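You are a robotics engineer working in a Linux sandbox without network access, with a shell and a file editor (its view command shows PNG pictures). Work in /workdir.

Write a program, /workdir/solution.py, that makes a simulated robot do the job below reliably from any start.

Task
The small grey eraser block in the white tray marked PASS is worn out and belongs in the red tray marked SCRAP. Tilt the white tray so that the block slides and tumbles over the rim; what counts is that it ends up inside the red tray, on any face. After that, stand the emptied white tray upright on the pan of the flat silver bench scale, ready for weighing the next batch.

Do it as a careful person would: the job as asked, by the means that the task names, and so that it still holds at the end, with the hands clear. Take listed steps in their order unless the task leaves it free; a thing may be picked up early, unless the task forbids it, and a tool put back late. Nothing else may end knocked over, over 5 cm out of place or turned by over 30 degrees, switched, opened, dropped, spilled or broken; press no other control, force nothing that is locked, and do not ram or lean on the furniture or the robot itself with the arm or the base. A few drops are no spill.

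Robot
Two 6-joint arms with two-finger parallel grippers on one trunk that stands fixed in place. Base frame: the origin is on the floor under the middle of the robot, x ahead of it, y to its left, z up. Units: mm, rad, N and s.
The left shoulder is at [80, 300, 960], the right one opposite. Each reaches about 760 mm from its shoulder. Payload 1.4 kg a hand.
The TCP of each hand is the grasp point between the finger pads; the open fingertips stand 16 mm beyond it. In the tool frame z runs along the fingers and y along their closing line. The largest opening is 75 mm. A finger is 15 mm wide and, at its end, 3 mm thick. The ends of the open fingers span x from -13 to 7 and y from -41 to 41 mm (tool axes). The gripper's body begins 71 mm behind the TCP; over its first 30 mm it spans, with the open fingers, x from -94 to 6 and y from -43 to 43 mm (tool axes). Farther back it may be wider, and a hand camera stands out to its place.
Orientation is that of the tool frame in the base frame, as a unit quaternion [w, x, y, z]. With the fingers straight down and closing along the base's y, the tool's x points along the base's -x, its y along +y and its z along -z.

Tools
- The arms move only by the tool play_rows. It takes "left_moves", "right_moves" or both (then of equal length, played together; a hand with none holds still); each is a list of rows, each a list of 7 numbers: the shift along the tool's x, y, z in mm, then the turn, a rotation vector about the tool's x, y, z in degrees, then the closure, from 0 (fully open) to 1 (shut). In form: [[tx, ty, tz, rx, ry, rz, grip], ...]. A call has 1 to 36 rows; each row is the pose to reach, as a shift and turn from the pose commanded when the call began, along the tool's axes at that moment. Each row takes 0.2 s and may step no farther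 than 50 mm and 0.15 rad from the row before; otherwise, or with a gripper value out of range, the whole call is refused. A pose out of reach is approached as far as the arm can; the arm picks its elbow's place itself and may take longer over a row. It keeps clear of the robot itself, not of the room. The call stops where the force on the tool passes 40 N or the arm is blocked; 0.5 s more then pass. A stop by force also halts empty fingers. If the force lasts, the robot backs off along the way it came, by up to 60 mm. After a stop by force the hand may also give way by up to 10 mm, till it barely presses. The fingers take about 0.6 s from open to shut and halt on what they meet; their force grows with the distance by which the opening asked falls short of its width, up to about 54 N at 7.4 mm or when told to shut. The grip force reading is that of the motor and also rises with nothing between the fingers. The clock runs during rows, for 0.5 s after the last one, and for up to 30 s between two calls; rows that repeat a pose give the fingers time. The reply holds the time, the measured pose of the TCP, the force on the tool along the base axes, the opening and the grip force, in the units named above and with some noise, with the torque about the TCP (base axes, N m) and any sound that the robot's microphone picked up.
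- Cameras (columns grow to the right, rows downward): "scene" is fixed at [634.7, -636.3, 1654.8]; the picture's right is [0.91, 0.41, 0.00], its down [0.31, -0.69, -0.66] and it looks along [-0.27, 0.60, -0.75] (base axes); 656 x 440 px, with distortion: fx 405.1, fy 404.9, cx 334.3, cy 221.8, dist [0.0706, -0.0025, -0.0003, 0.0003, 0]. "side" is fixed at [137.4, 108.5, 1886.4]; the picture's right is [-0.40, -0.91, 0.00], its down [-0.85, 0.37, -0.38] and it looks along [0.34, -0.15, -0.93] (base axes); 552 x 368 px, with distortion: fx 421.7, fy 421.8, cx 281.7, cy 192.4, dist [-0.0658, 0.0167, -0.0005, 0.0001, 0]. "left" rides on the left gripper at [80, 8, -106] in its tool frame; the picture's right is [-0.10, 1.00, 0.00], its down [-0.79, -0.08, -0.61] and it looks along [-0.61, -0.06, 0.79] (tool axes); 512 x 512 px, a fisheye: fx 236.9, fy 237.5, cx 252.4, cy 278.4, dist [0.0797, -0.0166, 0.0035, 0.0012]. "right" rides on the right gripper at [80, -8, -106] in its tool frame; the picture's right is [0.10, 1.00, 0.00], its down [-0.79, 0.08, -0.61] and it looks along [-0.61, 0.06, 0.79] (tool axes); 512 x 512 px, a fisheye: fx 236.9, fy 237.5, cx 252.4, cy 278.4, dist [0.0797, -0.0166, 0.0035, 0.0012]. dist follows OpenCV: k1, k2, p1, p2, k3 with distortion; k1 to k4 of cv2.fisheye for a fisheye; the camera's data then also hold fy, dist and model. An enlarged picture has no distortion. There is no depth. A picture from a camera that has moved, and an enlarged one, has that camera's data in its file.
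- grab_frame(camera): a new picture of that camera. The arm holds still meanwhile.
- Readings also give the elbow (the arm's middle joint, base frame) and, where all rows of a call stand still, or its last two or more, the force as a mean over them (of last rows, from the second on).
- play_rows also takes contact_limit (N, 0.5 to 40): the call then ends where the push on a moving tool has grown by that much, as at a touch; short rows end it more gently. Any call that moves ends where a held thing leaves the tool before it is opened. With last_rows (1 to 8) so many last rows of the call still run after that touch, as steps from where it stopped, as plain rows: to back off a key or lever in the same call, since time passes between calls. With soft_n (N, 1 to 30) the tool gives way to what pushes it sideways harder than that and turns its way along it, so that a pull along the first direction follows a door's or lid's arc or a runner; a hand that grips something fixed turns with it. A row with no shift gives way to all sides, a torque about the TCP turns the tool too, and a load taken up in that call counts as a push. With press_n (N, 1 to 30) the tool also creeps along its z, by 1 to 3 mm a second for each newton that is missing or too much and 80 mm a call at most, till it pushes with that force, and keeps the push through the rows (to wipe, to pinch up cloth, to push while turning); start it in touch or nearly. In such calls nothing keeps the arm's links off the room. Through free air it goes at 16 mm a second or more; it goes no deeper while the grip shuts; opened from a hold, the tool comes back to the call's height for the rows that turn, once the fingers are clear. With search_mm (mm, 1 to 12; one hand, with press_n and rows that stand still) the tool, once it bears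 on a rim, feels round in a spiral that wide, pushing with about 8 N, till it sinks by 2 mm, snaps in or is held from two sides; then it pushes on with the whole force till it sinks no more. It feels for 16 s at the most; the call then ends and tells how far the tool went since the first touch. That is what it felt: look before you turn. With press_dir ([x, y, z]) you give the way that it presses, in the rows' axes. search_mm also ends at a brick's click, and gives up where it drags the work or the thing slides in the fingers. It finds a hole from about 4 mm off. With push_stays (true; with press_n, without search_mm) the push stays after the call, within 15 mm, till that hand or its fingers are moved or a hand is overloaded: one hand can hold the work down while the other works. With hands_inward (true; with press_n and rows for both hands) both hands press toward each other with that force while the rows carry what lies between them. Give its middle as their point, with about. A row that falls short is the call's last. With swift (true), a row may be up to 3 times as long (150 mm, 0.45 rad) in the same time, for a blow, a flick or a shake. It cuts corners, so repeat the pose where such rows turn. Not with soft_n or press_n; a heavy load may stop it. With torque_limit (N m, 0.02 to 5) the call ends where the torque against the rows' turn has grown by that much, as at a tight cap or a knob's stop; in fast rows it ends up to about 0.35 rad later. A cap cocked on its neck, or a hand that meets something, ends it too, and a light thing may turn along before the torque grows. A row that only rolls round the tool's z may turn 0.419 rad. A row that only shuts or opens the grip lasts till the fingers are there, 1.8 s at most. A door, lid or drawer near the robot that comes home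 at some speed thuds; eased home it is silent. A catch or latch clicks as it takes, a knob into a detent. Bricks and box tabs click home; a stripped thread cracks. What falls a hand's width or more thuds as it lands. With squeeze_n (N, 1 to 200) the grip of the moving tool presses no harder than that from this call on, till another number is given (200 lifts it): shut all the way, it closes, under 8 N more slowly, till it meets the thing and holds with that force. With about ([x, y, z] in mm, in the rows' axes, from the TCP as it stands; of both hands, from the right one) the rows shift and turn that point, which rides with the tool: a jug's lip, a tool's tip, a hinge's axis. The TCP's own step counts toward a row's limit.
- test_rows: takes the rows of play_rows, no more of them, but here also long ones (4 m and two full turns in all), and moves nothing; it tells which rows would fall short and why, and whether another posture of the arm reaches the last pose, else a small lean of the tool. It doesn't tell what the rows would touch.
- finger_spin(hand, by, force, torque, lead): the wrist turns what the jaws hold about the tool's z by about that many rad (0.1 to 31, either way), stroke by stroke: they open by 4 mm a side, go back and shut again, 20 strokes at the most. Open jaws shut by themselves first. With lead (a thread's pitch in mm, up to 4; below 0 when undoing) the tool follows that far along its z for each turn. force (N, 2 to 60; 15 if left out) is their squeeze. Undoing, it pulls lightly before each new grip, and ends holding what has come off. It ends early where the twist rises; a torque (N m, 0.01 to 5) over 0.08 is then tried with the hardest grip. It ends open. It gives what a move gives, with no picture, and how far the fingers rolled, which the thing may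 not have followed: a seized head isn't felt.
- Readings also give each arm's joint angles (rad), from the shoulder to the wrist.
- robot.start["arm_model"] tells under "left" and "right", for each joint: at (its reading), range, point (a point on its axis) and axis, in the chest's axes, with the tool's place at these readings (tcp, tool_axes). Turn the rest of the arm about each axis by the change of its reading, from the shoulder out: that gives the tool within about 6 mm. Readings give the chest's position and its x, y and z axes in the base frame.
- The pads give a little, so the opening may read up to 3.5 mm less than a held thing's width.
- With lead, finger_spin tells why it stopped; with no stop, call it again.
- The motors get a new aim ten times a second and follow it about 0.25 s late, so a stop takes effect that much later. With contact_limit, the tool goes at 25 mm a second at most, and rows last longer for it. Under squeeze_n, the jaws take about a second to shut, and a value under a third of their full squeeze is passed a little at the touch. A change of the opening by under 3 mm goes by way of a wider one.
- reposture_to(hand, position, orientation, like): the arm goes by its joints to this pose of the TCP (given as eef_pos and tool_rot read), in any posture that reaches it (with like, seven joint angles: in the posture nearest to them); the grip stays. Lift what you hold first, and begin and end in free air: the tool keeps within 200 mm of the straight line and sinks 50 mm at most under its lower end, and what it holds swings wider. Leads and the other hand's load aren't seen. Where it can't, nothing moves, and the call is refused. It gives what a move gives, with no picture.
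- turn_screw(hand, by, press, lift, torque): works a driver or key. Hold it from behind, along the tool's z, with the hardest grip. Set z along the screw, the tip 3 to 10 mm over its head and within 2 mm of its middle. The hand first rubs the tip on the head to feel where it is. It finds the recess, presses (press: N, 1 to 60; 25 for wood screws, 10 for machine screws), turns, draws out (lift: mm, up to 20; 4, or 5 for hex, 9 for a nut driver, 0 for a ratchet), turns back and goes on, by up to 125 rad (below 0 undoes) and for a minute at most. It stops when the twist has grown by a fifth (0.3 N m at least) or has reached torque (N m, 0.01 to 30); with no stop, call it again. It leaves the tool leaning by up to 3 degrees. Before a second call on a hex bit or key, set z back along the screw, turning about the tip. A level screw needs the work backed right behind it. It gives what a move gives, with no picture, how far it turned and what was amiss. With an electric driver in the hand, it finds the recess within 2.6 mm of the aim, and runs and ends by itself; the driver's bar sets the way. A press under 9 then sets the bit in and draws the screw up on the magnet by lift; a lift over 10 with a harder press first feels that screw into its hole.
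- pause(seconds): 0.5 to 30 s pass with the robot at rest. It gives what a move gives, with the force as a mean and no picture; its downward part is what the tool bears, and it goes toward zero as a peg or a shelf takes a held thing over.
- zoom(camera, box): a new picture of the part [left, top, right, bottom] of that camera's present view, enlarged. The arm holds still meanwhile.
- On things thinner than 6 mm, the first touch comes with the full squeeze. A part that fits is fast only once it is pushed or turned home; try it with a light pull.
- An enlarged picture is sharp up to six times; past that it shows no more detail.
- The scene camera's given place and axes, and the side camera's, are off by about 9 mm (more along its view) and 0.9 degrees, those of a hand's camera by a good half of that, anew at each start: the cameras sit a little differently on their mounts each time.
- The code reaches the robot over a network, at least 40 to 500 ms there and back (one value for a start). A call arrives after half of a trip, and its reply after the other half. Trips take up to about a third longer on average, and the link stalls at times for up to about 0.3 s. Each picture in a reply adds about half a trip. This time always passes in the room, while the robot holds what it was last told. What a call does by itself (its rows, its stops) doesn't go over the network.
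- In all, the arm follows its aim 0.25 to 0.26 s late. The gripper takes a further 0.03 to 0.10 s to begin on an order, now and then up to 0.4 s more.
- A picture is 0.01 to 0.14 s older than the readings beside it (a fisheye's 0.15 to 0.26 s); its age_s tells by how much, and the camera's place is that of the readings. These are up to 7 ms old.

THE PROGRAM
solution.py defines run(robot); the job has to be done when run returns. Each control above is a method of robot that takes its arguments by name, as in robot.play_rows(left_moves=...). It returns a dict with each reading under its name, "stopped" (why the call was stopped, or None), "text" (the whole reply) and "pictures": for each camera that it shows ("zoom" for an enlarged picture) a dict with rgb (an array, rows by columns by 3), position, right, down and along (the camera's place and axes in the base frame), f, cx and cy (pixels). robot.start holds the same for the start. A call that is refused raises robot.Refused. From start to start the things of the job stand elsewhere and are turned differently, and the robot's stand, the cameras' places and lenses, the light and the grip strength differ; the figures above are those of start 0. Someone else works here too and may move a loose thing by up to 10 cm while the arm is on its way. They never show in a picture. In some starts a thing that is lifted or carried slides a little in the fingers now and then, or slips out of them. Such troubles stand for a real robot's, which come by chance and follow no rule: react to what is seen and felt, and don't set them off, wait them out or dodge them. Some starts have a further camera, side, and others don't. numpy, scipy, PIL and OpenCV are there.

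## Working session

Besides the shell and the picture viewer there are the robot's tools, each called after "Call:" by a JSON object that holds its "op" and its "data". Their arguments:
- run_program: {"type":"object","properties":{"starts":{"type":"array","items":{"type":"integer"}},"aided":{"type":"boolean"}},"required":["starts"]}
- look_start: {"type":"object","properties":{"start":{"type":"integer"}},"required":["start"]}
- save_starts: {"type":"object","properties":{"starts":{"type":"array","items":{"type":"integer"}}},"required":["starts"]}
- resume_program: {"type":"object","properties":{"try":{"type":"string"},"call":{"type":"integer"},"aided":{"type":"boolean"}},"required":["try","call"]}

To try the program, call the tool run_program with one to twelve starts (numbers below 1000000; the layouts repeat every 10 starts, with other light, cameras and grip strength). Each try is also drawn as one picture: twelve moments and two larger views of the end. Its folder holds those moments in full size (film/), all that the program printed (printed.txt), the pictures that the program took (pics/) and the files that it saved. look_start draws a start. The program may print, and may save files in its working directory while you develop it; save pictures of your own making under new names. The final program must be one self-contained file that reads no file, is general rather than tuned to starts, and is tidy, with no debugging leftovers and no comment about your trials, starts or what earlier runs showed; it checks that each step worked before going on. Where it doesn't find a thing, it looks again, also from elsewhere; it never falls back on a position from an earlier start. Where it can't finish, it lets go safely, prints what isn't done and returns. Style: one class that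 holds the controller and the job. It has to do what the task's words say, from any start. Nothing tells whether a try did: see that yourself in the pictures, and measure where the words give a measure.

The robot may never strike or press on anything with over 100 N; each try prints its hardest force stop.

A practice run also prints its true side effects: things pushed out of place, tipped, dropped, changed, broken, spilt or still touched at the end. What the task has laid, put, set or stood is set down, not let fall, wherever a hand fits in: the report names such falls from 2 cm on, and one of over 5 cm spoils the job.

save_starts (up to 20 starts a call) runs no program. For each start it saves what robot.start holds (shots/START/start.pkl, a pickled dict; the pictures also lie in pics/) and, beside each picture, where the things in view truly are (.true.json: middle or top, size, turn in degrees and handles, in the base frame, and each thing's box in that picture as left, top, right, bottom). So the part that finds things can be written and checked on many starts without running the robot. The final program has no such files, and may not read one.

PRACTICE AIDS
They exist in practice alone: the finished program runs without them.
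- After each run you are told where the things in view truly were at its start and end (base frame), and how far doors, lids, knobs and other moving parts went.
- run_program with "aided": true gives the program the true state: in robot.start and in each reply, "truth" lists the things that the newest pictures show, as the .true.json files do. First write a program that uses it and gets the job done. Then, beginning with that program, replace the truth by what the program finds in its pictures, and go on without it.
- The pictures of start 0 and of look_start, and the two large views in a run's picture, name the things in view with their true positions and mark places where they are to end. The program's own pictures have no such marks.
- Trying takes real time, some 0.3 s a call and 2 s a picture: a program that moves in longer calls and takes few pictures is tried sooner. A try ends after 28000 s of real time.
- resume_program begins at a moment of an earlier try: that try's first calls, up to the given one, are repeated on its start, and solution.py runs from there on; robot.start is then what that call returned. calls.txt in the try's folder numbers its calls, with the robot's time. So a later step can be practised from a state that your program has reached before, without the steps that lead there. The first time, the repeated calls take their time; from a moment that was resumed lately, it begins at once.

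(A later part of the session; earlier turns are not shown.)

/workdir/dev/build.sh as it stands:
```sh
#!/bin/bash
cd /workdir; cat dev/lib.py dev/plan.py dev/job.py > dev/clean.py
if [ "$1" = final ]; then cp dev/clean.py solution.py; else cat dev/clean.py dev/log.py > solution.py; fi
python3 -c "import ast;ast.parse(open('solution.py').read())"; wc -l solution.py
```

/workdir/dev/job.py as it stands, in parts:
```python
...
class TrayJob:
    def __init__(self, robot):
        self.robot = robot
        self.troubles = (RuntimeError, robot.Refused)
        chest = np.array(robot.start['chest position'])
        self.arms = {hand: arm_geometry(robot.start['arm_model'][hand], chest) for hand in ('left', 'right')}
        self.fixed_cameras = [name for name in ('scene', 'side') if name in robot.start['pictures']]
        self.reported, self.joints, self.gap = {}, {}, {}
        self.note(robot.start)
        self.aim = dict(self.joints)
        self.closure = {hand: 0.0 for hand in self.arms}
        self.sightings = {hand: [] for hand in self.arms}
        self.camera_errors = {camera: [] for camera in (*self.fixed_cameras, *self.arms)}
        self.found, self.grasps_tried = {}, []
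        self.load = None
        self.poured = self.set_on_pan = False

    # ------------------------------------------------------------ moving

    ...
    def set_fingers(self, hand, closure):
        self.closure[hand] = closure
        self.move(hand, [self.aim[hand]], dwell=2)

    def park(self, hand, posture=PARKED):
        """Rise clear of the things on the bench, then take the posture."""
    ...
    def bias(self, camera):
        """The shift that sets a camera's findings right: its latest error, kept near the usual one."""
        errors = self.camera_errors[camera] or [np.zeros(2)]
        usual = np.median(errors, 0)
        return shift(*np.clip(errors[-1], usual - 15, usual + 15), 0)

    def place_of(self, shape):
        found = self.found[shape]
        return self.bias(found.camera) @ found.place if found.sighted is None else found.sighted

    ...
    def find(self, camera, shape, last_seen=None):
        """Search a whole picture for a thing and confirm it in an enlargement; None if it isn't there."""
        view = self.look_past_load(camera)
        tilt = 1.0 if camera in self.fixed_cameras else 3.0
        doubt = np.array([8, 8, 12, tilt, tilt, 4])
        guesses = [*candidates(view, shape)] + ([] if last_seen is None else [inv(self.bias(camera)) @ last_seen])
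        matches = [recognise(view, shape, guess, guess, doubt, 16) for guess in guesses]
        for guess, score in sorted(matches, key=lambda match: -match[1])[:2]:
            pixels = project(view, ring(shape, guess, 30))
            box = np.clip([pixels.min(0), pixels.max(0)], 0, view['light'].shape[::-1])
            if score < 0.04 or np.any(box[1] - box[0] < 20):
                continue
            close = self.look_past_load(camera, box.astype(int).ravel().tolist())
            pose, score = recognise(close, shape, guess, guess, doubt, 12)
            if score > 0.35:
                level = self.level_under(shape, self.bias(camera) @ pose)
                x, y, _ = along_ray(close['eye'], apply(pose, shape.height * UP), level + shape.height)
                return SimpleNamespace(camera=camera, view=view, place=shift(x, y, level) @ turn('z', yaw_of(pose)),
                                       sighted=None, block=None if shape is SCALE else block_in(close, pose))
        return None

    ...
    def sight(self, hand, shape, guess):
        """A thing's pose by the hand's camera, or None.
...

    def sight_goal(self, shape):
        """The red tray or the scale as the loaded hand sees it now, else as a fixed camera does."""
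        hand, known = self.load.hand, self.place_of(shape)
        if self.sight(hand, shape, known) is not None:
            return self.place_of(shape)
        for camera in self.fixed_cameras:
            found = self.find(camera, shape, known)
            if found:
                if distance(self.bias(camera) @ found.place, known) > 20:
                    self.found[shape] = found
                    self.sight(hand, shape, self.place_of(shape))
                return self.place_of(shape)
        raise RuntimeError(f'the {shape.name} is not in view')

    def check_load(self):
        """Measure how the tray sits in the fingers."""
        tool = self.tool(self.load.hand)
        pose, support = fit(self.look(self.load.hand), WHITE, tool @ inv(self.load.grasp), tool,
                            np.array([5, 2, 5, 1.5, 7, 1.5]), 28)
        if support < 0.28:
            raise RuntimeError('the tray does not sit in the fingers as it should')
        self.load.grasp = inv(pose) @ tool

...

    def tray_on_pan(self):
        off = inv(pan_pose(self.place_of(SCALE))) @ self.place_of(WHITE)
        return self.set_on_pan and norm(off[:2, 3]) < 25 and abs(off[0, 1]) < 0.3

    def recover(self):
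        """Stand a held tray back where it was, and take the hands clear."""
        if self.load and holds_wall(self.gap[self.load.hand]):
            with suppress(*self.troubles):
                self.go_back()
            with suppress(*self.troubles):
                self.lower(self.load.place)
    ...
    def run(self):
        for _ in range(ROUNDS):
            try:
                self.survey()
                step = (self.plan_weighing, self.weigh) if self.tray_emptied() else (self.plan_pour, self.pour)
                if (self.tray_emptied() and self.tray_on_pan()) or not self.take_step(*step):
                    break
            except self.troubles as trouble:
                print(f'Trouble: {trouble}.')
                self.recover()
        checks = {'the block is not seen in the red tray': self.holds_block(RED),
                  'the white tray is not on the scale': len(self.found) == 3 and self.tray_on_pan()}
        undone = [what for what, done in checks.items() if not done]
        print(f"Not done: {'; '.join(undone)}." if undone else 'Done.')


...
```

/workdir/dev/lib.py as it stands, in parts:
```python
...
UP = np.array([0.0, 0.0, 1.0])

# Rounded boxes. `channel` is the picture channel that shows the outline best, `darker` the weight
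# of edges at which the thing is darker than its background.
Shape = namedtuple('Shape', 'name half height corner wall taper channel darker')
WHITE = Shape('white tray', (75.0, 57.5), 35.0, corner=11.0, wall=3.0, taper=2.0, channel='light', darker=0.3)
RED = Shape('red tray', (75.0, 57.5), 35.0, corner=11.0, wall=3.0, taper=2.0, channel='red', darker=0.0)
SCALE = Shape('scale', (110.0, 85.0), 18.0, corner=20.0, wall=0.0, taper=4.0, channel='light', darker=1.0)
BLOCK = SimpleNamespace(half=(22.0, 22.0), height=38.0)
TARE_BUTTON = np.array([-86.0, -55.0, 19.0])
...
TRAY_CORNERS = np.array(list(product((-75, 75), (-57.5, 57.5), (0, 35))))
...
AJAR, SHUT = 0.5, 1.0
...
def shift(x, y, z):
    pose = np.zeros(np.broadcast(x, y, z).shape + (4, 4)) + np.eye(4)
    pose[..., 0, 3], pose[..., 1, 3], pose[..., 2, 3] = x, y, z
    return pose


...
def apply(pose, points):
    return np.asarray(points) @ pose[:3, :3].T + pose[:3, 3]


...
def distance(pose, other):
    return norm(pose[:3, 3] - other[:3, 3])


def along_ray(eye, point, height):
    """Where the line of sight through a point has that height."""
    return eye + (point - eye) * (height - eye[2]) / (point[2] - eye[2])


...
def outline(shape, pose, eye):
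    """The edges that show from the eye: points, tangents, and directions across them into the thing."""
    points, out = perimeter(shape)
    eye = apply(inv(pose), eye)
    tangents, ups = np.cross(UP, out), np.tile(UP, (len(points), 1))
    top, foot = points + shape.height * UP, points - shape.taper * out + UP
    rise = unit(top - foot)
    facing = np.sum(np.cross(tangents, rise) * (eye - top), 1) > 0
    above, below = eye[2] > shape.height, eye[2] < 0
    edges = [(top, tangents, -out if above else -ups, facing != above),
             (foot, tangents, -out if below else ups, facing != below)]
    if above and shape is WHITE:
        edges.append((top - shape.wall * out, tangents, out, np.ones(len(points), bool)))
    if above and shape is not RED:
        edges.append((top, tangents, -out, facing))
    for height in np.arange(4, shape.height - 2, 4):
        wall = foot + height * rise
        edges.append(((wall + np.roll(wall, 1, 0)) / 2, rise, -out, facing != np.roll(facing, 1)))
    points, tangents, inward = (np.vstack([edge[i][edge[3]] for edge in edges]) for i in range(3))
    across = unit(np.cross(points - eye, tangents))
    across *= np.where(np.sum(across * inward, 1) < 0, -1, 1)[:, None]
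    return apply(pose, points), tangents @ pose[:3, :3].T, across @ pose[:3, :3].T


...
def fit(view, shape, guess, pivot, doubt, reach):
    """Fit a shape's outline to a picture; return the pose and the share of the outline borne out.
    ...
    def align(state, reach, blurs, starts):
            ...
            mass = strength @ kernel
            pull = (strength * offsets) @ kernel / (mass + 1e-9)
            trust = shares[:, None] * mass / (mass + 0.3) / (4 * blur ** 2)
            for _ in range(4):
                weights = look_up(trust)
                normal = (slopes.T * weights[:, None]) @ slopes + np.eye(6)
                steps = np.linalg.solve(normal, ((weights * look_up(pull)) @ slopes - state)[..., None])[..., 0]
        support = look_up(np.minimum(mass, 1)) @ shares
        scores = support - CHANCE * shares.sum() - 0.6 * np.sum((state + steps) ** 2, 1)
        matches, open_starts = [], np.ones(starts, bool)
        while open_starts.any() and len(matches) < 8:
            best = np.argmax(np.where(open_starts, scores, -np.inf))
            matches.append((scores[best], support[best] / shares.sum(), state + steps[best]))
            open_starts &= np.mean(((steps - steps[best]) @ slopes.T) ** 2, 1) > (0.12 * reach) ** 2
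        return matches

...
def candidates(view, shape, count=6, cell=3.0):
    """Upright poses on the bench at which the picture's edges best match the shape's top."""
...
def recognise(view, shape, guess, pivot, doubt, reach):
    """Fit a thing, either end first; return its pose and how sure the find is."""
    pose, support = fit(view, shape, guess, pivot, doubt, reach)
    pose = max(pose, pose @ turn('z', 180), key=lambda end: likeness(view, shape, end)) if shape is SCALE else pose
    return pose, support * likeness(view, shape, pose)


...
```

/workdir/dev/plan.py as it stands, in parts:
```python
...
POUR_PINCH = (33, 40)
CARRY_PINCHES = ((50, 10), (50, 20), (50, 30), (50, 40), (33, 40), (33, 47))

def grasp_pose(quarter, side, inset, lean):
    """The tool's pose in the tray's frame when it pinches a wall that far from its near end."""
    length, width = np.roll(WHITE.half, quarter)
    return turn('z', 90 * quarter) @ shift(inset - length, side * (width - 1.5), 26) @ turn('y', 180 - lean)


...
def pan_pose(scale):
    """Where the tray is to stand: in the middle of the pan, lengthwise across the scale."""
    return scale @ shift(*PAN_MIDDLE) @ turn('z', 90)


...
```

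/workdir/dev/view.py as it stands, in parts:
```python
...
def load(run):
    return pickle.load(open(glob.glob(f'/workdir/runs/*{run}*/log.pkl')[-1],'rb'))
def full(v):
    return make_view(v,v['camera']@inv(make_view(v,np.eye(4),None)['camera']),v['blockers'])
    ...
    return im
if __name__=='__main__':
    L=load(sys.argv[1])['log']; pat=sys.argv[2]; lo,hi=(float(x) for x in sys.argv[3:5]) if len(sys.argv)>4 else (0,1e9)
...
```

View /tmp/a.png

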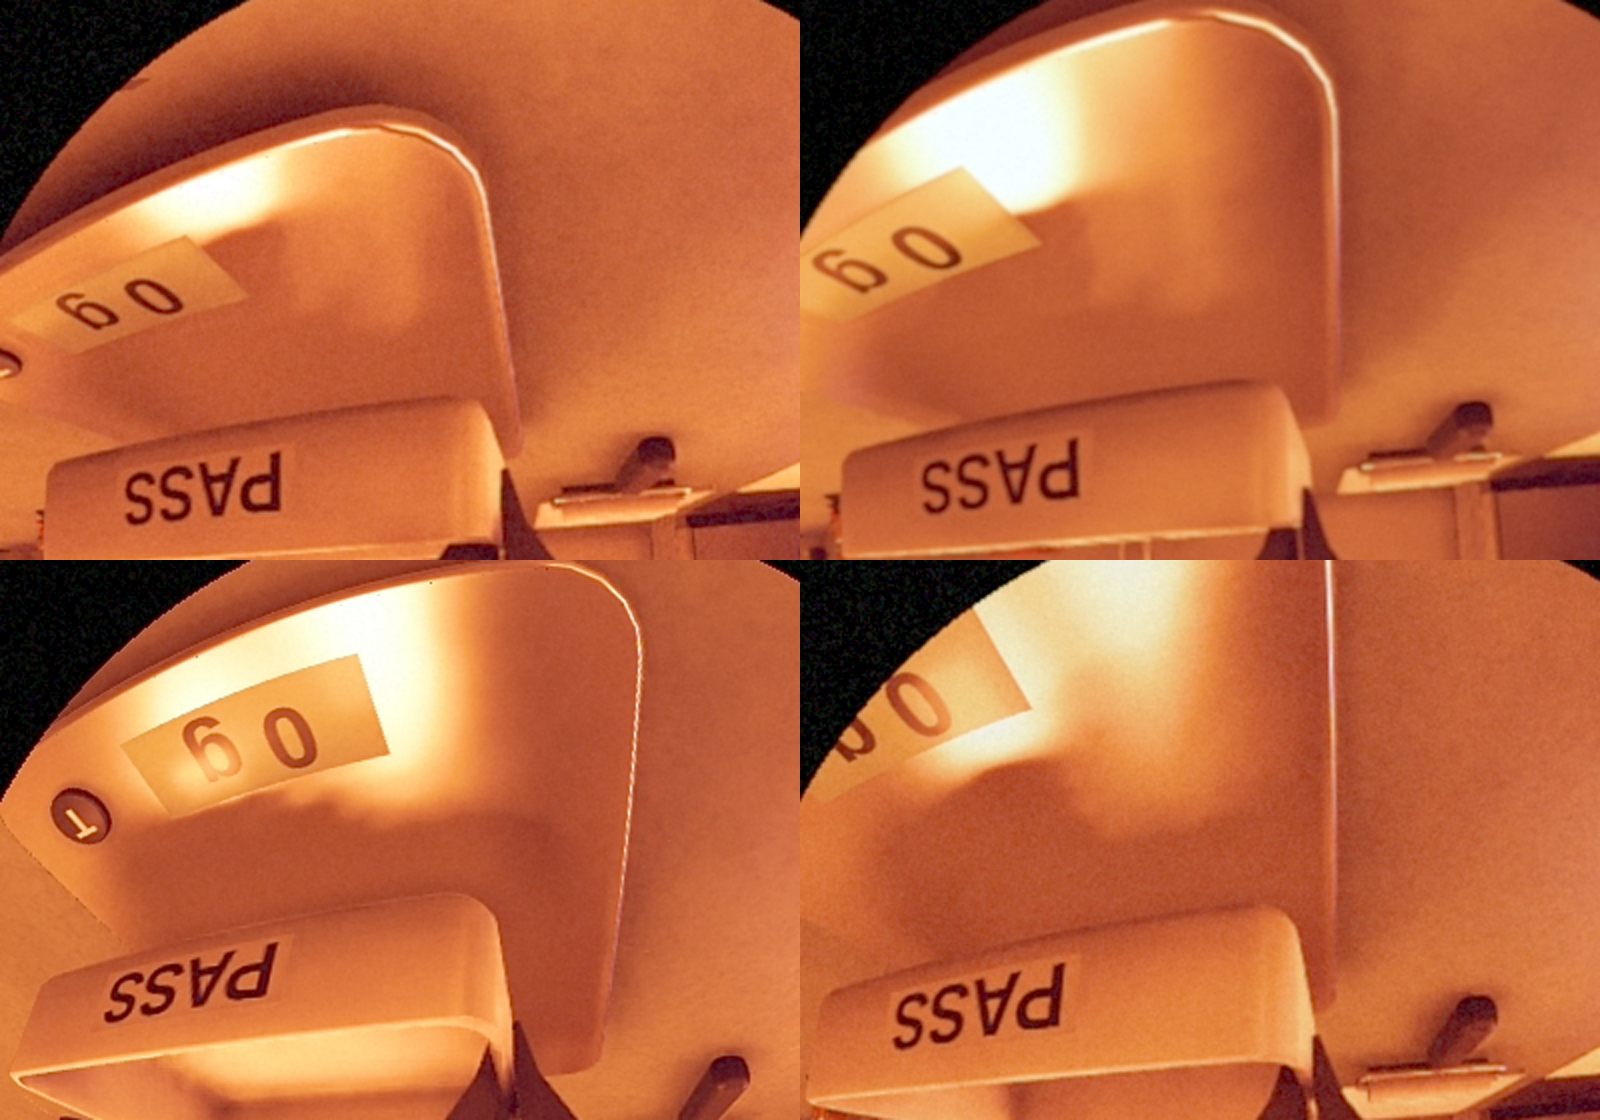

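```bash
cd /workdir && python3 - <<'EOF'
p='dev/lib.py'; s=open(p).read()
s=s.replace("CHANCE * shares.sum()","0.18 * shares.sum()")
s=s.replace('''# Rounded boxes. `channel` is the picture channel that shows the outline best, `darker` the weight
# of edges at which the thing is darker than its background.
Shape = namedtuple('Shape', 'name half height corner wall taper channel darker')
WHITE = Shape('white tray', (75.0, 57.5), 35.0, corner=11.0, wall=3.0, taper=2.0, channel='light', darker=0.3)
RED = Shape('red tray', (75.0, 57.5), 35.0, corner=11.0, wall=3.0, taper=2.0, channel='red', darker=0.0)
SCALE = Shape('scale', (110.0, 85.0), 18.0, corner=20.0, wall=0.0, taper=4.0, channel='light', darker=1.0)
''','''# Rounded boxes. `foot` is the inset and the height of the lower edge, `channel` the picture channel that
# shows the outline best, `darker` the weight of edges at which the thing is darker than its background.
Shape = namedtuple('Shape', 'name half height corner foot channel darker')
WHITE = Shape('white tray', (75.0, 57.5), 35.0, corner=11.0, foot=(2.0, 1.0), channel='light', darker=0.3)
RED = Shape('red tray', (75.0, 57.5), 35.0, corner=11.0, foot=(2.0, 1.0), channel='red', darker=0.0)
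SCALE = Shape('scale', (110.0, 85.0), 18.0, corner=20.0, foot=(0.0, 12.5), channel='light', darker=1.0)
WALL = 3.0
''')
s=s.replace("top, foot = points + shape.height * UP, points - shape.taper * out + UP","top, foot = points + shape.height * UP, points - shape.foot[0] * out + shape.foot[1] * UP")
s=s.replace("top - shape.wall * out","top - WALL * out")
s=s.replace("for height in np.arange(4, shape.height - 2, 4):","for height in np.arange(4, shape.height - shape.foot[1] - 1, 4):")
open(p,'w').write(s)
p='dev/plan.py'; s=open(p).read()
s=s.replace("side * (width - 1.5)","side * (width - WALL / 2)").replace("(33, 47))","(33, 45))")
open(p,'w').write(s)
p='dev/job.py'; s=open(p).read()
s=s.replace('''        guesses = [*candidates(view, shape)] + ([] if last_seen is None else [inv(self.bias(camera)) @ last_seen])
        matches = [recognise(view, shape, guess, guess, doubt, 16) for guess in guesses]
        for guess, score in sorted(matches, key=lambda match: -match[1])[:2]:
''','''        guesses = [*candidates(view, shape)] + ([] if last_seen is None else [inv(self.bias(camera)) @ last_seen])
        matches = [recognise(view, shape, guess, guess, doubt, 16) for guess in guesses]
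        for guess, score in sorted(matches, key=lambda match: -match[1])[:3]:
''')
s=s.replace('''        self.load = None
        self.set_fingers(hand, AJAR)
        self.park(hand)
''','''        self.load, self.found[WHITE].sighted = None, place
        self.set_fingers(hand, AJAR)
        self.park(hand)
''')
s=s.replace('''    def tray_on_pan(self):
        off = inv(pan_pose(self.place_of(SCALE))) @ self.place_of(WHITE)
        return self.set_on_pan and norm(off[:2, 3]) < 25 and abs(off[0, 1]) < 0.3
''','''    def tray_on_pan(self):
        """Whether the tray was set on the pan and stands in its middle, judged by one camera if possible."""
        if not self.set_on_pan or WHITE not in self.found or SCALE not in self.found:
            return False
        camera = self.found[WHITE].camera
        if self.found[SCALE].camera != camera:
            self.found[SCALE] = self.find(camera, SCALE, self.place_of(SCALE)) or self.found[SCALE]
        off = inv(pan_pose(self.place_of(SCALE))) @ self.place_of(WHITE)
        return norm(off[:2, 3]) < 25 and abs(off[0, 1]) < 0.3
''')
s=s.replace("len(self.found) == 3 and self.tray_on_pan()}","self.tray_on_pan()}")
open(p,'w').write(s)
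EOF
dev/build.sh; cat > /tmp/v9.py <<'EOF'
exec(open('/workdir/dev/view.py').read().split("if __name__")[0])
def dist(a,b): return norm(apply(a,TRAY_CORNERS)-apply(b,TRAY_CORNERS),axis=1).max()
OLD=SCALE._replace(foot=(4.,1.))
import glob
for d in sorted(glob.glob('/workdir/runs/01[123]*'))[int(sys.argv[1])::2]:
    run=d.split('/')[-1]; L=load(run)['log']
    E=[e for e in L if e['kind']=='fit' and e['shape']=='scale' and e['support']>.3]
    F=[e for e in E if e['where'][0]=='f']; S=[e for e in E if e['where'][0]=='s']
    for e in [F[0],F[-1]]+S:
        v=full(e['view']); s=e['where'][0]=='s'; out=[]
        for sh in (OLD,SCALE):
            rng=np.random.default_rng(1); P=[];sup=[]
            for k in range(4):
                g=e['guess'] if k==0 else shift(*rng.normal(size=3)*([7,7,2] if s else [4,4,3]))@e['guess']
                p,q=fit(v,sh,g,e['pivot'],*((np.repeat((4,1.5),3),20) if s else (e['doubt'],e['reach']))); P.append(p[:3,3] if s else along_ray(v['eye'],apply(p,18*UP),918)); sup.append(q)
            out.append(f'{np.mean(P,0).round()} sd {norm(np.std(P,0)):.1f} sup {np.mean(sup):.2f}')
        print(run[4:],e['where'][0],' | '.join(out),flush=True)
EOF
export OMP_NUM_THREADS=1; (timeout 560 python3 /tmp/v9.py 0 > /tmp/o1.txt &  timeout 560 python3 /tmp/v9.py 1 > /tmp/o2.txt; wait); cat /tmp/o1.txt /tmp/o2.txt
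```

```text
1054 solution.py
start40 f [491. 281. 918.] sd 0.6 sup 0.77 | [491. 281. 918.] sd 0.0 sup 0.88
start40 f [491. 281. 918.] sd 0.0 sup 0.69 | [491. 281. 918.] sd 0.1 sup 0.69
start40 s [480. 286. 899.] sd 2.9 sup 0.73 | [480. 286. 899.] sd 3.1 sup 0.74
start44 f [577. 283. 918.] sd 0.0 sup 0.92 | [577. 283. 918.] sd 0.0 sup 0.92
start44 f [577. 283. 918.] sd 0.0 sup 0.93 | [577. 283. 918.] sd 0.0 sup 0.93
start44 s [581. 287. 900.] sd 2.7 sup 0.95 | [581. 287. 900.] sd 2.8 sup 0.94
start43 f [494. 230. 918.] sd 0.0 sup 0.80 | [493. 232. 918.] sd 0.1 sup 0.88
start43 f [494. 230. 918.] sd 0.0 sup 0.68 | [493. 233. 918.] sd 0.1 sup 0.76
start43 s [475. 229. 897.] sd 1.3 sup 0.62 | [475. 229. 897.] sd 1.3 sup 0.62
start47 f [497. 189. 918.] sd 0.0 sup 0.77 | [497. 192. 918.] sd 0.0 sup 0.91
start47 f [498. 189. 918.] sd 0.0 sup 0.77 | [497. 192. 918.] sd 0.0 sup 0.91
start49 f [436. 240. 918.] sd 0.0 sup 0.71 | [435. 241. 918.] sd 0.0 sup 0.90
start49 f [436. 241. 918.] sd 1.1 sup 0.59 | [435. 241. 918.] sd 0.0 sup 0.78
start49 s [443. 244. 897.] sd 1.6 sup 0.73 | [443. 244. 897.] sd 1.6 sup 0.72
start52 f [479. 239. 918.] sd 1.0 sup 0.75 | [479. 240. 918.] sd 0.0 sup 0.91
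start52 f [479. 241. 918.] sd 2.0 sup 0.64 | [479. 240. 918.] sd 0.0 sup 0.77
start52 s [486. 227. 898.] sd 11.4 sup 0.58 | [485. 227. 898.] sd 10.9 sup 0.57
start54 f [590. 262. 918.] sd 0.0 sup 0.91 | [590. 261. 918.] sd 0.0 sup 0.87
start54 f [590. 262. 918.] sd 0.0 sup 0.79 | [590. 261. 918.] sd 0.0 sup 0.74
start54 s [577. 287. 899.] sd 4.3 sup 0.67 | [578. 287. 899.] sd 4.5 sup 0.67
start44 f [584. 287. 918.] sd 0.9 sup 0.74 | [584. 287. 918.] sd 0.0 sup 0.88
start44 f [584. 285. 918.] sd 0.1 sup 0.59 | [584. 286. 918.] sd 0.0 sup 0.72
start44 s [585. 285. 901.] sd 0.7 sup 0.73 | [582. 285. 902.] sd 3.6 sup 0.77
start55 f [488. 130. 918.] sd 1.2 sup 0.76 | [487. 131. 918.] sd 0.0 sup 0.89
start55 f [488. 132. 918.] sd 1.1 sup 0.67 | [487. 131. 918.] sd 0.0 sup 0.76
start55 s [482. 126. 901.] sd 3.5 sup 0.60 | [481. 126. 901.] sd 3.6 sup 0.58
start42 f [490. 226. 918.] sd 1.1 sup 0.76 | [490. 227. 918.] sd 0.0 sup 0.89
start42 f [490. 227. 918.] sd 0.0 sup 0.66 | [490. 227. 918.] sd 0.0 sup 0.78
start42 s [489. 226. 901.] sd 9.6 sup 0.54 | [490. 226. 902.] sd 9.5 sup 0.55
start45 f [488. 129. 918.] sd 0.0 sup 0.94 | [488. 130. 918.] sd 0.0 sup 0.92
start45 f [473. 117. 918.] sd 0.0 sup 0.76 | [473. 117. 918.] sd 0.0 sup 0.66
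start45 s [493. 130. 896.] sd 1.1 sup 0.82 | [493. 130. 896.] sd 2.3 sup 0.81
start45 s [483. 126. 899.] sd 12.2 sup 0.76 | [484. 126. 899.] sd 12.2 sup 0.75
start46 f [483. 136. 918.] sd 0.0 sup 0.83 | [484. 136. 918.] sd 0.0 sup 0.90
start46 f [483. 136. 918.] sd 0.0 sup 0.83 | [484. 136. 918.] sd 0.0 sup 0.90
start46 s [486. 135. 897.] sd 5.7 sup 0.63 | [486. 135. 897.] sd 5.5 sup 0.61
start48 f [502. 223. 918.] sd 0.0 sup 0.90 | [502. 223. 918.] sd 0.0 sup 0.89
start48 f [502. 223. 918.] sd 0.0 sup 0.93 | [502. 223. 918.] sd 0.2 sup 0.92
start48 s [495. 241. 899.] sd 5.5 sup 0.49 | [496. 241. 899.] sd 5.7 sup 0.50
start50 f [503. 250. 918.] sd 0.0 sup 0.82 | [503. 252. 918.] sd 0.0 sup 0.93
start50 f [503. 250. 918.] sd 0.0 sup 0.69 | [503. 252. 918.] sd 0.0 sup 0.81
start50 s [491. 275. 901.] sd 14.7 sup 0.57 | [492. 275. 901.] sd 15.0 sup 0.57
start50 s [500. 280. 900.] sd 0.8 sup 0.80 | [500. 280. 900.] sd 0.7 sup 0.80
start53 f [485. 230. 918.] sd 0.0 sup 0.85 | [485. 230. 918.] sd 0.0 sup 0.81
start53 f [485. 230. 918.] sd 0.0 sup 0.80 | [486. 231. 918.] sd 0.1 sup 0.78
start53 s [479. 241. 899.] sd 14.0 sup 0.67 | [479. 241. 899.] sd 14.1 sup 0.67
start55 f [488. 130. 918.] sd 1.2 sup 0.76 | [487. 131. 918.] sd 0.0 sup 0.89
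start55 f [488. 129. 918.] sd 1.1 sup 0.75 | [487. 131. 918.] sd 0.0 sup 0.89
start47 f [497. 189. 918.] sd 0.0 sup 0.77 | [497. 192. 918.] sd 0.0 sup 0.91
start47 f [498. 192. 918.] sd 1.9 sup 0.65 | [497. 192. 918.] sd 0.0 sup 0.78
start47 s [501. 181. 909.] sd 6.0 sup 0.63 | [500. 181. 910.] sd 5.2 sup 0.67
start47 s [505. 181. 905.] sd 3.9 sup 0.60 | [504. 180. 908.] sd 3.1 sup 0.68
```

```bash
cd /workdir && python3 - <<'EOF'
p='dev/job.py'; s=open(p).read()
a=s.index("    def sight_goal(self, shape):"); b=s.index("    def check_load(self):")
s=s[:a]+'''    def sight_goal(self, shape):
        """Where the red tray or the scale is now. The loaded hand sees too little of the scale to be asked alone."""
        hand, before = self.load.hand, self.found[shape]
        sighted = self.sight(hand, shape, self.place_of(shape)) is not None
        if not sighted or shape is SCALE:
            now = self.find(before.camera, shape, self.place_of(shape))
            if now and distance(now.place, before.place) > 20:
                self.found[shape] = now
                self.sight(hand, shape, self.place_of(shape))
            elif not (now or sighted):
                raise RuntimeError(f'the {shape.name} is not in view')
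        return self.place_of(shape)

'''+s[b:]
open(p,'w').write(s)
EOF
dev/build.sh
```

```text
1053 solution.py
```

Call:
{"op": "run_program", "data": {"starts": [56,57,58,59,60,61,62,63,64,65]}}

```text
start 56: the program ran to its end; ended at 111 s after 65 calls; force stops 0; side effects: none; picture: runs/014_start56/film.png
truly, at the start (base frame, mm): deck eraser block middle [500.0, -100.0, 921.0], turned -90.0 degrees; parts tray middle [439.0, -288.0, 917.0], turned -37.0 degrees; parts tray middle [500.0, -100.0, 917.0], turned -90.0 degrees; bench scale pan top [508.0, 130.0, 918.0], turned -90.0 degrees; bench scale tare button middle [404.0, 75.0, 919.0], slid to -0.0 (shut 0.0, open 2.0); bench scale middle [490.0, 130.0, 909.0], turned -90.0 degrees; main switch middle [347.0, 599.0, 800.0], turned to 90.0 degrees (shut 0.0, open 90.0); dust roller middle [710.0, 299.0, 912.0], turned -90.0 degrees
truly, at the end (base frame, mm): deck eraser block middle [443.0, -294.0, 921.0], turned 116.0 degrees; parts tray middle [438.0, -286.0, 917.0], turned -37.0 degrees; parts tray middle [504.0, 130.0, 935.0], turned -89.0 degrees; bench scale pan top [508.0, 130.0, 918.0], turned -90.0 degrees; bench scale tare button middle [404.0, 75.0, 919.0], slid to -0.0 (shut 0.0, open 2.0); bench scale middle [490.0, 130.0, 909.0], turned -90.0 degrees; suction cup middle [660.0, -260.0, 920.0], turned 10.0 degrees
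truly, parts that move: bench scale tare button slides from 0 (shut) to 2 (open) mm: -0 at the start, -0 to -0 on the way, -0 at the end; main switch turns from 0 (shut) to 90 (open) degrees: 90 at the start, 90 to 90 on the way, 90 at the end; dust roller drum turns from 0 (shut) to 360 (open) degrees: -0 at the start, -0 to -0 on the way, -0 at the end; number pad ok key slides from 0 (shut) to 2 (open) mm: -0 at the start, -0 to -0 on the way, -0 at the end
105.7 Done.

start 57: the program ran to its end; ended at 169 s after 88 calls; force stops 0; side effects: none; picture: runs/014_start57/film.png
truly, at the start (base frame, mm): deck eraser block middle [500.0, -50.0, 921.0], turned -90.0 degrees; parts tray middle [497.0, -381.0, 917.0], turned 126.0 degrees; parts tray middle [500.0, -50.0, 917.0], turned -90.0 degrees; bench scale pan top [508.0, 180.0, 918.0], turned -90.0 degrees; bench scale tare button middle [404.0, 125.0, 919.0], slid to -0.0 (shut 0.0, open 2.0); bench scale middle [490.0, 180.0, 909.0], turned -90.0 degrees; main switch middle [347.0, 649.0, 800.0], turned to 90.0 degrees (shut 0.0, open 90.0); suction cup middle [660.0, -210.0, 920.0], turned 10.0 degrees; torn suction cup middle [700.0, -280.0, 920.0], turned 10.0 degrees; dust roller middle [710.0, 349.0, 912.0], turned -90.0 degrees; test coupon middle [680.0, -90.0, 901.0], turned -104.0 degrees; suction cup middle [750.0, -220.0, 920.0], turned 10.0 degrees
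truly, at the end (base frame, mm): deck eraser block middle [489.0, -389.0, 921.0], turned 101.0 degrees; parts tray middle [497.0, -380.0, 917.0], turned 126.0 degrees; parts tray middle [512.0, 180.0, 935.0], turned -89.0 degrees; bench scale pan top [508.0, 180.0, 918.0], turned -90.0 degrees; bench scale tare button middle [404.0, 125.0, 919.0], slid to -0.0 (shut 0.0, open 2.0); bench scale middle [490.0, 180.0, 909.0], turned -90.0 degrees; suction cup middle [660.0, -210.0, 920.0], turned 10.0 degrees
truly, parts that move: bench scale tare button slides from 0 (shut) to 2 (open) mm: -0 at the start, -0 to -0 on the way, -0 at the end; main switch turns from 0 (shut) to 90 (open) degrees: 90 at the start, 90 to 90 on the way, 90 at the end; dust roller drum turns from 0 (shut) to 360 (open) degrees: -0 at the start, -0 to -0 on the way, -0 at the end; number pad ok key slides from 0 (shut) to 2 (open) mm: -0 at the start, -0 to -0 on the way, -0 at the end; number pad clear key slides from 0 (shut) to 2 (open) mm: -0 at the start, -0 to -0 on the way, -0 at the end
101.7 Trouble: the white tray was moved.
155.5 Done.

start 58: the program ran to its end; ended at 228 s after 110 calls; force stops 0; side effects: none; picture: runs/014_start58/film.png
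truly, at the start (base frame, mm): deck eraser block middle [500.0, 0.0, 921.0], turned -90.0 degrees; parts tray middle [562.0, -283.0, 917.0], turned 81.0 degrees; parts tray middle [500.0, 0.0, 917.0], turned -90.0 degrees; bench scale pan top [508.0, 230.0, 918.0], turned -90.0 degrees; bench scale tare button middle [404.0, 175.0, 919.0], slid to -0.0 (shut 0.0, open 2.0); bench scale middle [490.0, 230.0, 909.0], turned -90.0 degrees; suction cup middle [660.0, -160.0, 920.0], turned 10.0 degrees; torn suction cup middle [700.0, -230.0, 920.0], turned 10.0 degrees; dust roller middle [710.0, 399.0, 912.0], turned -90.0 degrees; main switch middle [347.0, 699.0, 800.0], turned to 90.0 degrees (shut 0.0, open 90.0)
truly, at the end (base frame, mm): deck eraser block middle [557.0, -287.0, 921.0], turned 112.0 degrees; parts tray middle [562.0, -283.0, 917.0], turned 81.0 degrees; parts tray middle [515.0, 228.0, 935.0], turned -91.0 degrees; bench scale pan top [508.0, 230.0, 918.0], turned -90.0 degrees; bench scale tare button middle [404.0, 175.0, 919.0], slid to -0.0 (shut 0.0, open 2.0); bench scale middle [490.0, 230.0, 909.0], turned -90.0 degrees
truly, parts that move: bench scale tare button slides from 0 (shut) to 2 (open) mm: -0 at the start, -0 to -0 on the way, -0 at the end; main switch turns from 0 (shut) to 90 (open) degrees: 90 at the start, 90 to 90 on the way, 90 at the end; exposure timer turns from 0 (shut) to 180 (open) degrees: 0 at the start, 0 to 0 on the way, 0 at the end; exposure box start button slides from 0 (shut) to 4 (open) mm: -0 at the start, -0 to -0 on the way, -0 at the end; dust roller drum turns from 0 (shut) to 360 (open) degrees: -0 at the start, -0 to -0 on the way, -0 at the end; number pad ok key slides from 0 (shut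) to 2 (open) mm: -0 at the start, -0 to -0 on the way, -0 at the end; number pad clear key slides from 0 (shut) to 2 (open) mm: -0 at the start, -0 to -0 on the way, -0 at the end
102.8 Trouble: the white tray was moved.
145.1 Trouble: the scale is not in view.
219.1 Done.

start 59: the program ran to its end; ended at 128 s after 65 calls; force stops 0; side effects: none; picture: runs/014_start59/film.png
truly, at the start (base frame, mm): deck eraser block middle [450.0, 0.0, 921.0], turned -90.0 degrees; parts tray middle [379.0, -252.0, 917.0], turned 25.0 degrees; parts tray middle [450.0, 0.0, 917.0], turned -90.0 degrees; bench scale pan top [458.0, 230.0, 918.0], turned -90.0 degrees; bench scale tare button middle [354.0, 175.0, 919.0], slid to -0.0 (shut 0.0, open 2.0); bench scale middle [440.0, 230.0, 909.0], turned -90.0 degrees; dust roller middle [660.0, 399.0, 912.0], turned -90.0 degrees; test coupon middle [660.0, 100.0, 901.0], turned -82.0 degrees
truly, at the end (base frame, mm): deck eraser block middle [369.0, -265.0, 921.0], turned 128.0 degrees; parts tray middle [379.0, -252.0, 917.0], turned 25.0 degrees; parts tray middle [460.0, 230.0, 935.0], turned -89.0 degrees; bench scale pan top [458.0, 230.0, 918.0], turned -90.0 degrees; bench scale tare button middle [354.0, 175.0, 919.0], slid to -0.0 (shut 0.0, open 2.0); bench scale middle [440.0, 230.0, 909.0], turned -90.0 degrees; dust roller middle [660.0, 399.0, 912.0], turned -90.0 degrees; suction cup middle [610.0, -160.0, 920.0], turned 10.0 degrees; torn suction cup middle [650.0, -230.0, 920.0], turned 10.0 degrees
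truly, parts that move: bench scale tare button slides from 0 (shut) to 2 (open) mm: -0 at the start, -0 to -0 on the way, -0 at the end; main switch turns from 0 (shut) to 90 (open) degrees: 90 at the start, 90 to 90 on the way, 90 at the end; dust roller drum turns from 0 (shut) to 360 (open) degrees: -0 at the start, -0 to -0 on the way, -0 at the end; number pad ok key slides from 0 (shut) to 2 (open) mm: -0 at the start, -0 to -0 on the way, -0 at the end
120.7 Done.

start 60: the program ran to its end; ended at 197 s after 103 calls; force stops 0; side effects: none; picture: runs/014_start60/film.png
truly, at the start (base frame, mm): deck eraser block middle [500.0, 50.0, 921.0], turned -90.0 degrees; parts tray middle [542.0, -292.0, 917.0], turned -110.0 degrees; parts tray middle [500.0, 50.0, 917.0], turned -90.0 degrees; bench scale pan top [508.0, 280.0, 918.0], turned -90.0 degrees; bench scale tare button middle [404.0, 225.0, 919.0], slid to -0.0 (shut 0.0, open 2.0); bench scale middle [490.0, 280.0, 909.0], turned -90.0 degrees; suction cup middle [660.0, -110.0, 920.0], turned 10.0 degrees; torn suction cup middle [700.0, -180.0, 920.0], turned 10.0 degrees; dust roller middle [710.0, 449.0, 912.0], turned -90.0 degrees; test coupon middle [710.0, 150.0, 901.0], turned -82.0 degrees
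truly, at the end (base frame, mm): deck eraser block middle [546.0, -290.0, 921.0], turned 112.0 degrees; parts tray middle [542.0, -291.0, 917.0], turned -110.0 degrees; parts tray middle [509.0, 280.0, 935.0], turned -90.0 degrees; bench scale pan top [508.0, 280.0, 918.0], turned -90.0 degrees; bench scale tare button middle [404.0, 225.0, 919.0], slid to -0.0 (shut 0.0, open 2.0); bench scale middle [490.0, 280.0, 909.0], turned -90.0 degrees
truly, parts that move: bench scale tare button slides from 0 (shut) to 2 (open) mm: -0 at the start, -0 to -0 on the way, -0 at the end; gauge lever turns from 0 (shut) to 70 (open) degrees: -0 at the start, -0 to -0 on the way, -0 at the end; exposure timer turns from 0 (shut) to 180 (open) degrees: 0 at the start, 0 to 0 on the way, 0 at the end; exposure box start button slides from 0 (shut) to 4 (open) mm: -0 at the start, -0 to -0 on the way, -0 at the end; dust roller drum turns from 0 (shut) to 360 (open) degrees: -0 at the start, -0 to -0 on the way, -0 at the end
33.8 Trouble: the red tray is out of reach.
136.7 Trouble: the white tray was moved.
188.5 Done.

start 61: the simulator could not run this start; take another

start 62: the program ran to its end; ended at 122 s after 70 calls; force stops 0; side effects: none; picture: runs/014_start62/film.png
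truly, at the start (base frame, mm): deck eraser block middle [500.0, 0.0, 921.0], turned -90.0 degrees; parts tray middle [602.0, -306.0, 917.0], turned -96.0 degrees; parts tray middle [500.0, 0.0, 917.0], turned -90.0 degrees; bench scale pan top [508.0, 230.0, 918.0], turned -90.0 degrees; bench scale tare button middle [404.0, 175.0, 919.0], slid to -0.0 (shut 0.0, open 2.0); bench scale middle [490.0, 230.0, 909.0], turned -90.0 degrees; suction cup middle [660.0, -160.0, 920.0], turned 10.0 degrees; torn suction cup middle [700.0, -230.0, 920.0], turned 10.0 degrees; dust roller middle [710.0, 399.0, 912.0], turned -90.0 degrees; main switch middle [347.0, 699.0, 800.0], turned to 90.0 degrees (shut 0.0, open 90.0)
truly, at the end (base frame, mm): deck eraser block middle [584.0, -319.0, 921.0], turned 119.0 degrees; parts tray middle [602.0, -304.0, 917.0], turned -96.0 degrees; parts tray middle [511.0, 229.0, 935.0], turned -90.0 degrees; bench scale pan top [508.0, 230.0, 918.0], turned -90.0 degrees; bench scale tare button middle [404.0, 175.0, 919.0], slid to -0.0 (shut 0.0, open 2.0); bench scale middle [490.0, 230.0, 909.0], turned -90.0 degrees
truly, parts that move: bench scale tare button slides from 0 (shut) to 2 (open) mm: -0 at the start, -0 to -0 on the way, -0 at the end; main switch turns from 0 (shut) to 90 (open) degrees: 90 at the start, 90 to 90 on the way, 90 at the end; exposure timer turns from 0 (shut) to 180 (open) degrees: 0 at the start, 0 to 0 on the way, 0 at the end; exposure box start button slides from 0 (shut) to 4 (open) mm: -0 at the start, -0 to -0 on the way, -0 at the end; exposure box lid turns from 0 (shut) to 100 (open) degrees: -0 at the start, -0 to -0 on the way, -0 at the end; dust roller drum turns from 0 (shut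) to 360 (open) degrees: -0 at the start, -0 to -0 on the way, -0 at the end; number pad ok key slides from 0 (shut) to 2 (open) mm: -0 at the start, -0 to -0 on the way, -0 at the end; number pad clear key slides from 0 (shut) to 2 (open) mm: -0 at the start, -0 to -0 on the way, -0 at the end
114.9 Done.

start 63: the program ran to its end; ended at 120 s after 69 calls; force stops 0; side effects: none; picture: runs/014_start63/film.png
truly, at the start (base frame, mm): deck eraser block middle [500.0, 0.0, 921.0], turned -90.0 degrees; parts tray middle [486.0, -238.0, 917.0], turned 121.0 degrees; parts tray middle [500.0, 0.0, 917.0], turned -90.0 degrees; bench scale pan top [508.0, 230.0, 918.0], turned -90.0 degrees; bench scale tare button middle [404.0, 175.0, 919.0], slid to -0.0 (shut 0.0, open 2.0); bench scale middle [490.0, 230.0, 909.0], turned -90.0 degrees; suction cup middle [660.0, -160.0, 920.0], turned 10.0 degrees; torn suction cup middle [700.0, -230.0, 920.0], turned 10.0 degrees; dust roller middle [710.0, 399.0, 912.0], turned -90.0 degrees; main switch middle [347.0, 699.0, 800.0], turned to 90.0 degrees (shut 0.0, open 90.0)
truly, at the end (base frame, mm): deck eraser block middle [466.0, -266.0, 921.0], turned 121.0 degrees; parts tray middle [486.0, -238.0, 917.0], turned 121.0 degrees; parts tray middle [513.0, 223.0, 935.0], turned -88.0 degrees; bench scale pan top [508.0, 230.0, 918.0], turned -90.0 degrees; bench scale tare button middle [404.0, 175.0, 919.0], slid to -0.0 (shut 0.0, open 2.0); bench scale middle [490.0, 230.0, 909.0], turned -90.0 degrees
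truly, parts that move: bench scale tare button slides from 0 (shut) to 2 (open) mm: -0 at the start, -0 to -0 on the way, -0 at the end; main switch turns from 0 (shut) to 90 (open) degrees: 90 at the start, 90 to 90 on the way, 90 at the end; dust roller drum turns from 0 (shut) to 360 (open) degrees: -0 at the start, -0 to -0 on the way, -0 at the end; number pad ok key slides from 0 (shut) to 2 (open) mm: -0 at the start, -0 to -0 on the way, -0 at the end; number pad clear key slides from 0 (shut) to 2 (open) mm: -0 at the start, -0 to -0 on the way, -0 at the end
114.4 Done.

start 64: the program ran to its end; ended at 177 s after 93 calls; force stops 0; side effects: none; picture: runs/014_start64/film.png
truly, at the start (base frame, mm): deck eraser block middle [600.0, 50.0, 921.0], turned -90.0 degrees; parts tray middle [540.0, -259.0, 917.0], turned 83.0 degrees; parts tray middle [600.0, 50.0, 917.0], turned -90.0 degrees; bench scale pan top [608.0, 280.0, 918.0], turned -90.0 degrees; bench scale tare button middle [504.0, 225.0, 919.0], slid to -0.0 (shut 0.0, open 2.0); bench scale middle [590.0, 280.0, 909.0], turned -90.0 degrees; dust roller middle [810.0, 449.0, 912.0], turned -90.0 degrees; test coupon middle [810.0, 150.0, 901.0], turned -82.0 degrees
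truly, at the end (base frame, mm): deck eraser block middle [532.0, -266.0, 921.0], turned 113.0 degrees; parts tray middle [540.0, -258.0, 917.0], turned 83.0 degrees; parts tray middle [617.0, 277.0, 935.0], turned -88.0 degrees; bench scale pan top [608.0, 280.0, 918.0], turned -90.0 degrees; bench scale tare button middle [504.0, 225.0, 919.0], slid to -0.0 (shut 0.0, open 2.0); bench scale middle [590.0, 280.0, 909.0], turned -90.0 degrees
truly, parts that move: bench scale tare button slides from 0 (shut) to 2 (open) mm: -0 at the start, -0 to -0 on the way, -0 at the end; dust roller drum turns from 0 (shut) to 360 (open) degrees: -0 at the start, -0 to -0 on the way, -0 at the end
170.0 Done.

start 65: the program ran to its end; ended at 177 s after 93 calls; force stops 0; side effects: none; picture: runs/014_start65/film.png
truly, at the start (base frame, mm): deck eraser block middle [500.0, -100.0, 921.0], turned -90.0 degrees; parts tray middle [484.0, -443.0, 917.0], turned 68.0 degrees; parts tray middle [500.0, -100.0, 917.0], turned -90.0 degrees; bench scale pan top [508.0, 130.0, 918.0], turned -90.0 degrees; bench scale tare button middle [404.0, 75.0, 919.0], slid to -0.0 (shut 0.0, open 2.0); bench scale middle [490.0, 130.0, 909.0], turned -90.0 degrees; main switch middle [347.0, 599.0, 800.0], turned to 90.0 degrees (shut 0.0, open 90.0); suction cup middle [660.0, -260.0, 920.0], turned 10.0 degrees; dust roller middle [710.0, 299.0, 912.0], turned -90.0 degrees; torn suction cup middle [700.0, -330.0, 920.0], turned 10.0 degrees; test coupon middle [680.0, -140.0, 901.0], turned -104.0 degrees; suction cup middle [750.0, -270.0, 920.0], turned 10.0 degrees
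truly, at the end (base frame, mm): deck eraser block middle [480.0, -452.0, 921.0], turned 107.0 degrees; parts tray middle [484.0, -442.0, 917.0], turned 67.0 degrees; parts tray middle [509.0, 133.0, 935.0], turned -91.0 degrees; bench scale pan top [508.0, 138.0, 918.0], turned -90.0 degrees; bench scale tare button middle [404.0, 83.0, 919.0], slid to -0.0 (shut 0.0, open 2.0); bench scale middle [490.0, 138.0, 909.0], turned -90.0 degrees; suction cup middle [660.0, -260.0, 920.0], turned 10.0 degrees
truly, parts that move: bench scale tare button slides from 0 (shut) to 2 (open) mm: -0 at the start, -0 to -0 on the way, -0 at the end; main switch turns from 0 (shut) to 90 (open) degrees: 90 at the start, 90 to 90 on the way, 90 at the end; dust roller drum turns from 0 (shut) to 360 (open) degrees: -0 at the start, -0 to -0 on the way, -0 at the end; number pad ok key slides from 0 (shut) to 2 (open) mm: -0 at the start, -0 to -0 on the way, -0 at the end; number pad clear key slides from 0 (shut) to 2 (open) mm: -0 at the start, -0 to -0 on the way, -0 at the end
36.1 Trouble: stopped in row 8 (right hand): the held thing left the tool; the comman
158.7 Done.
```

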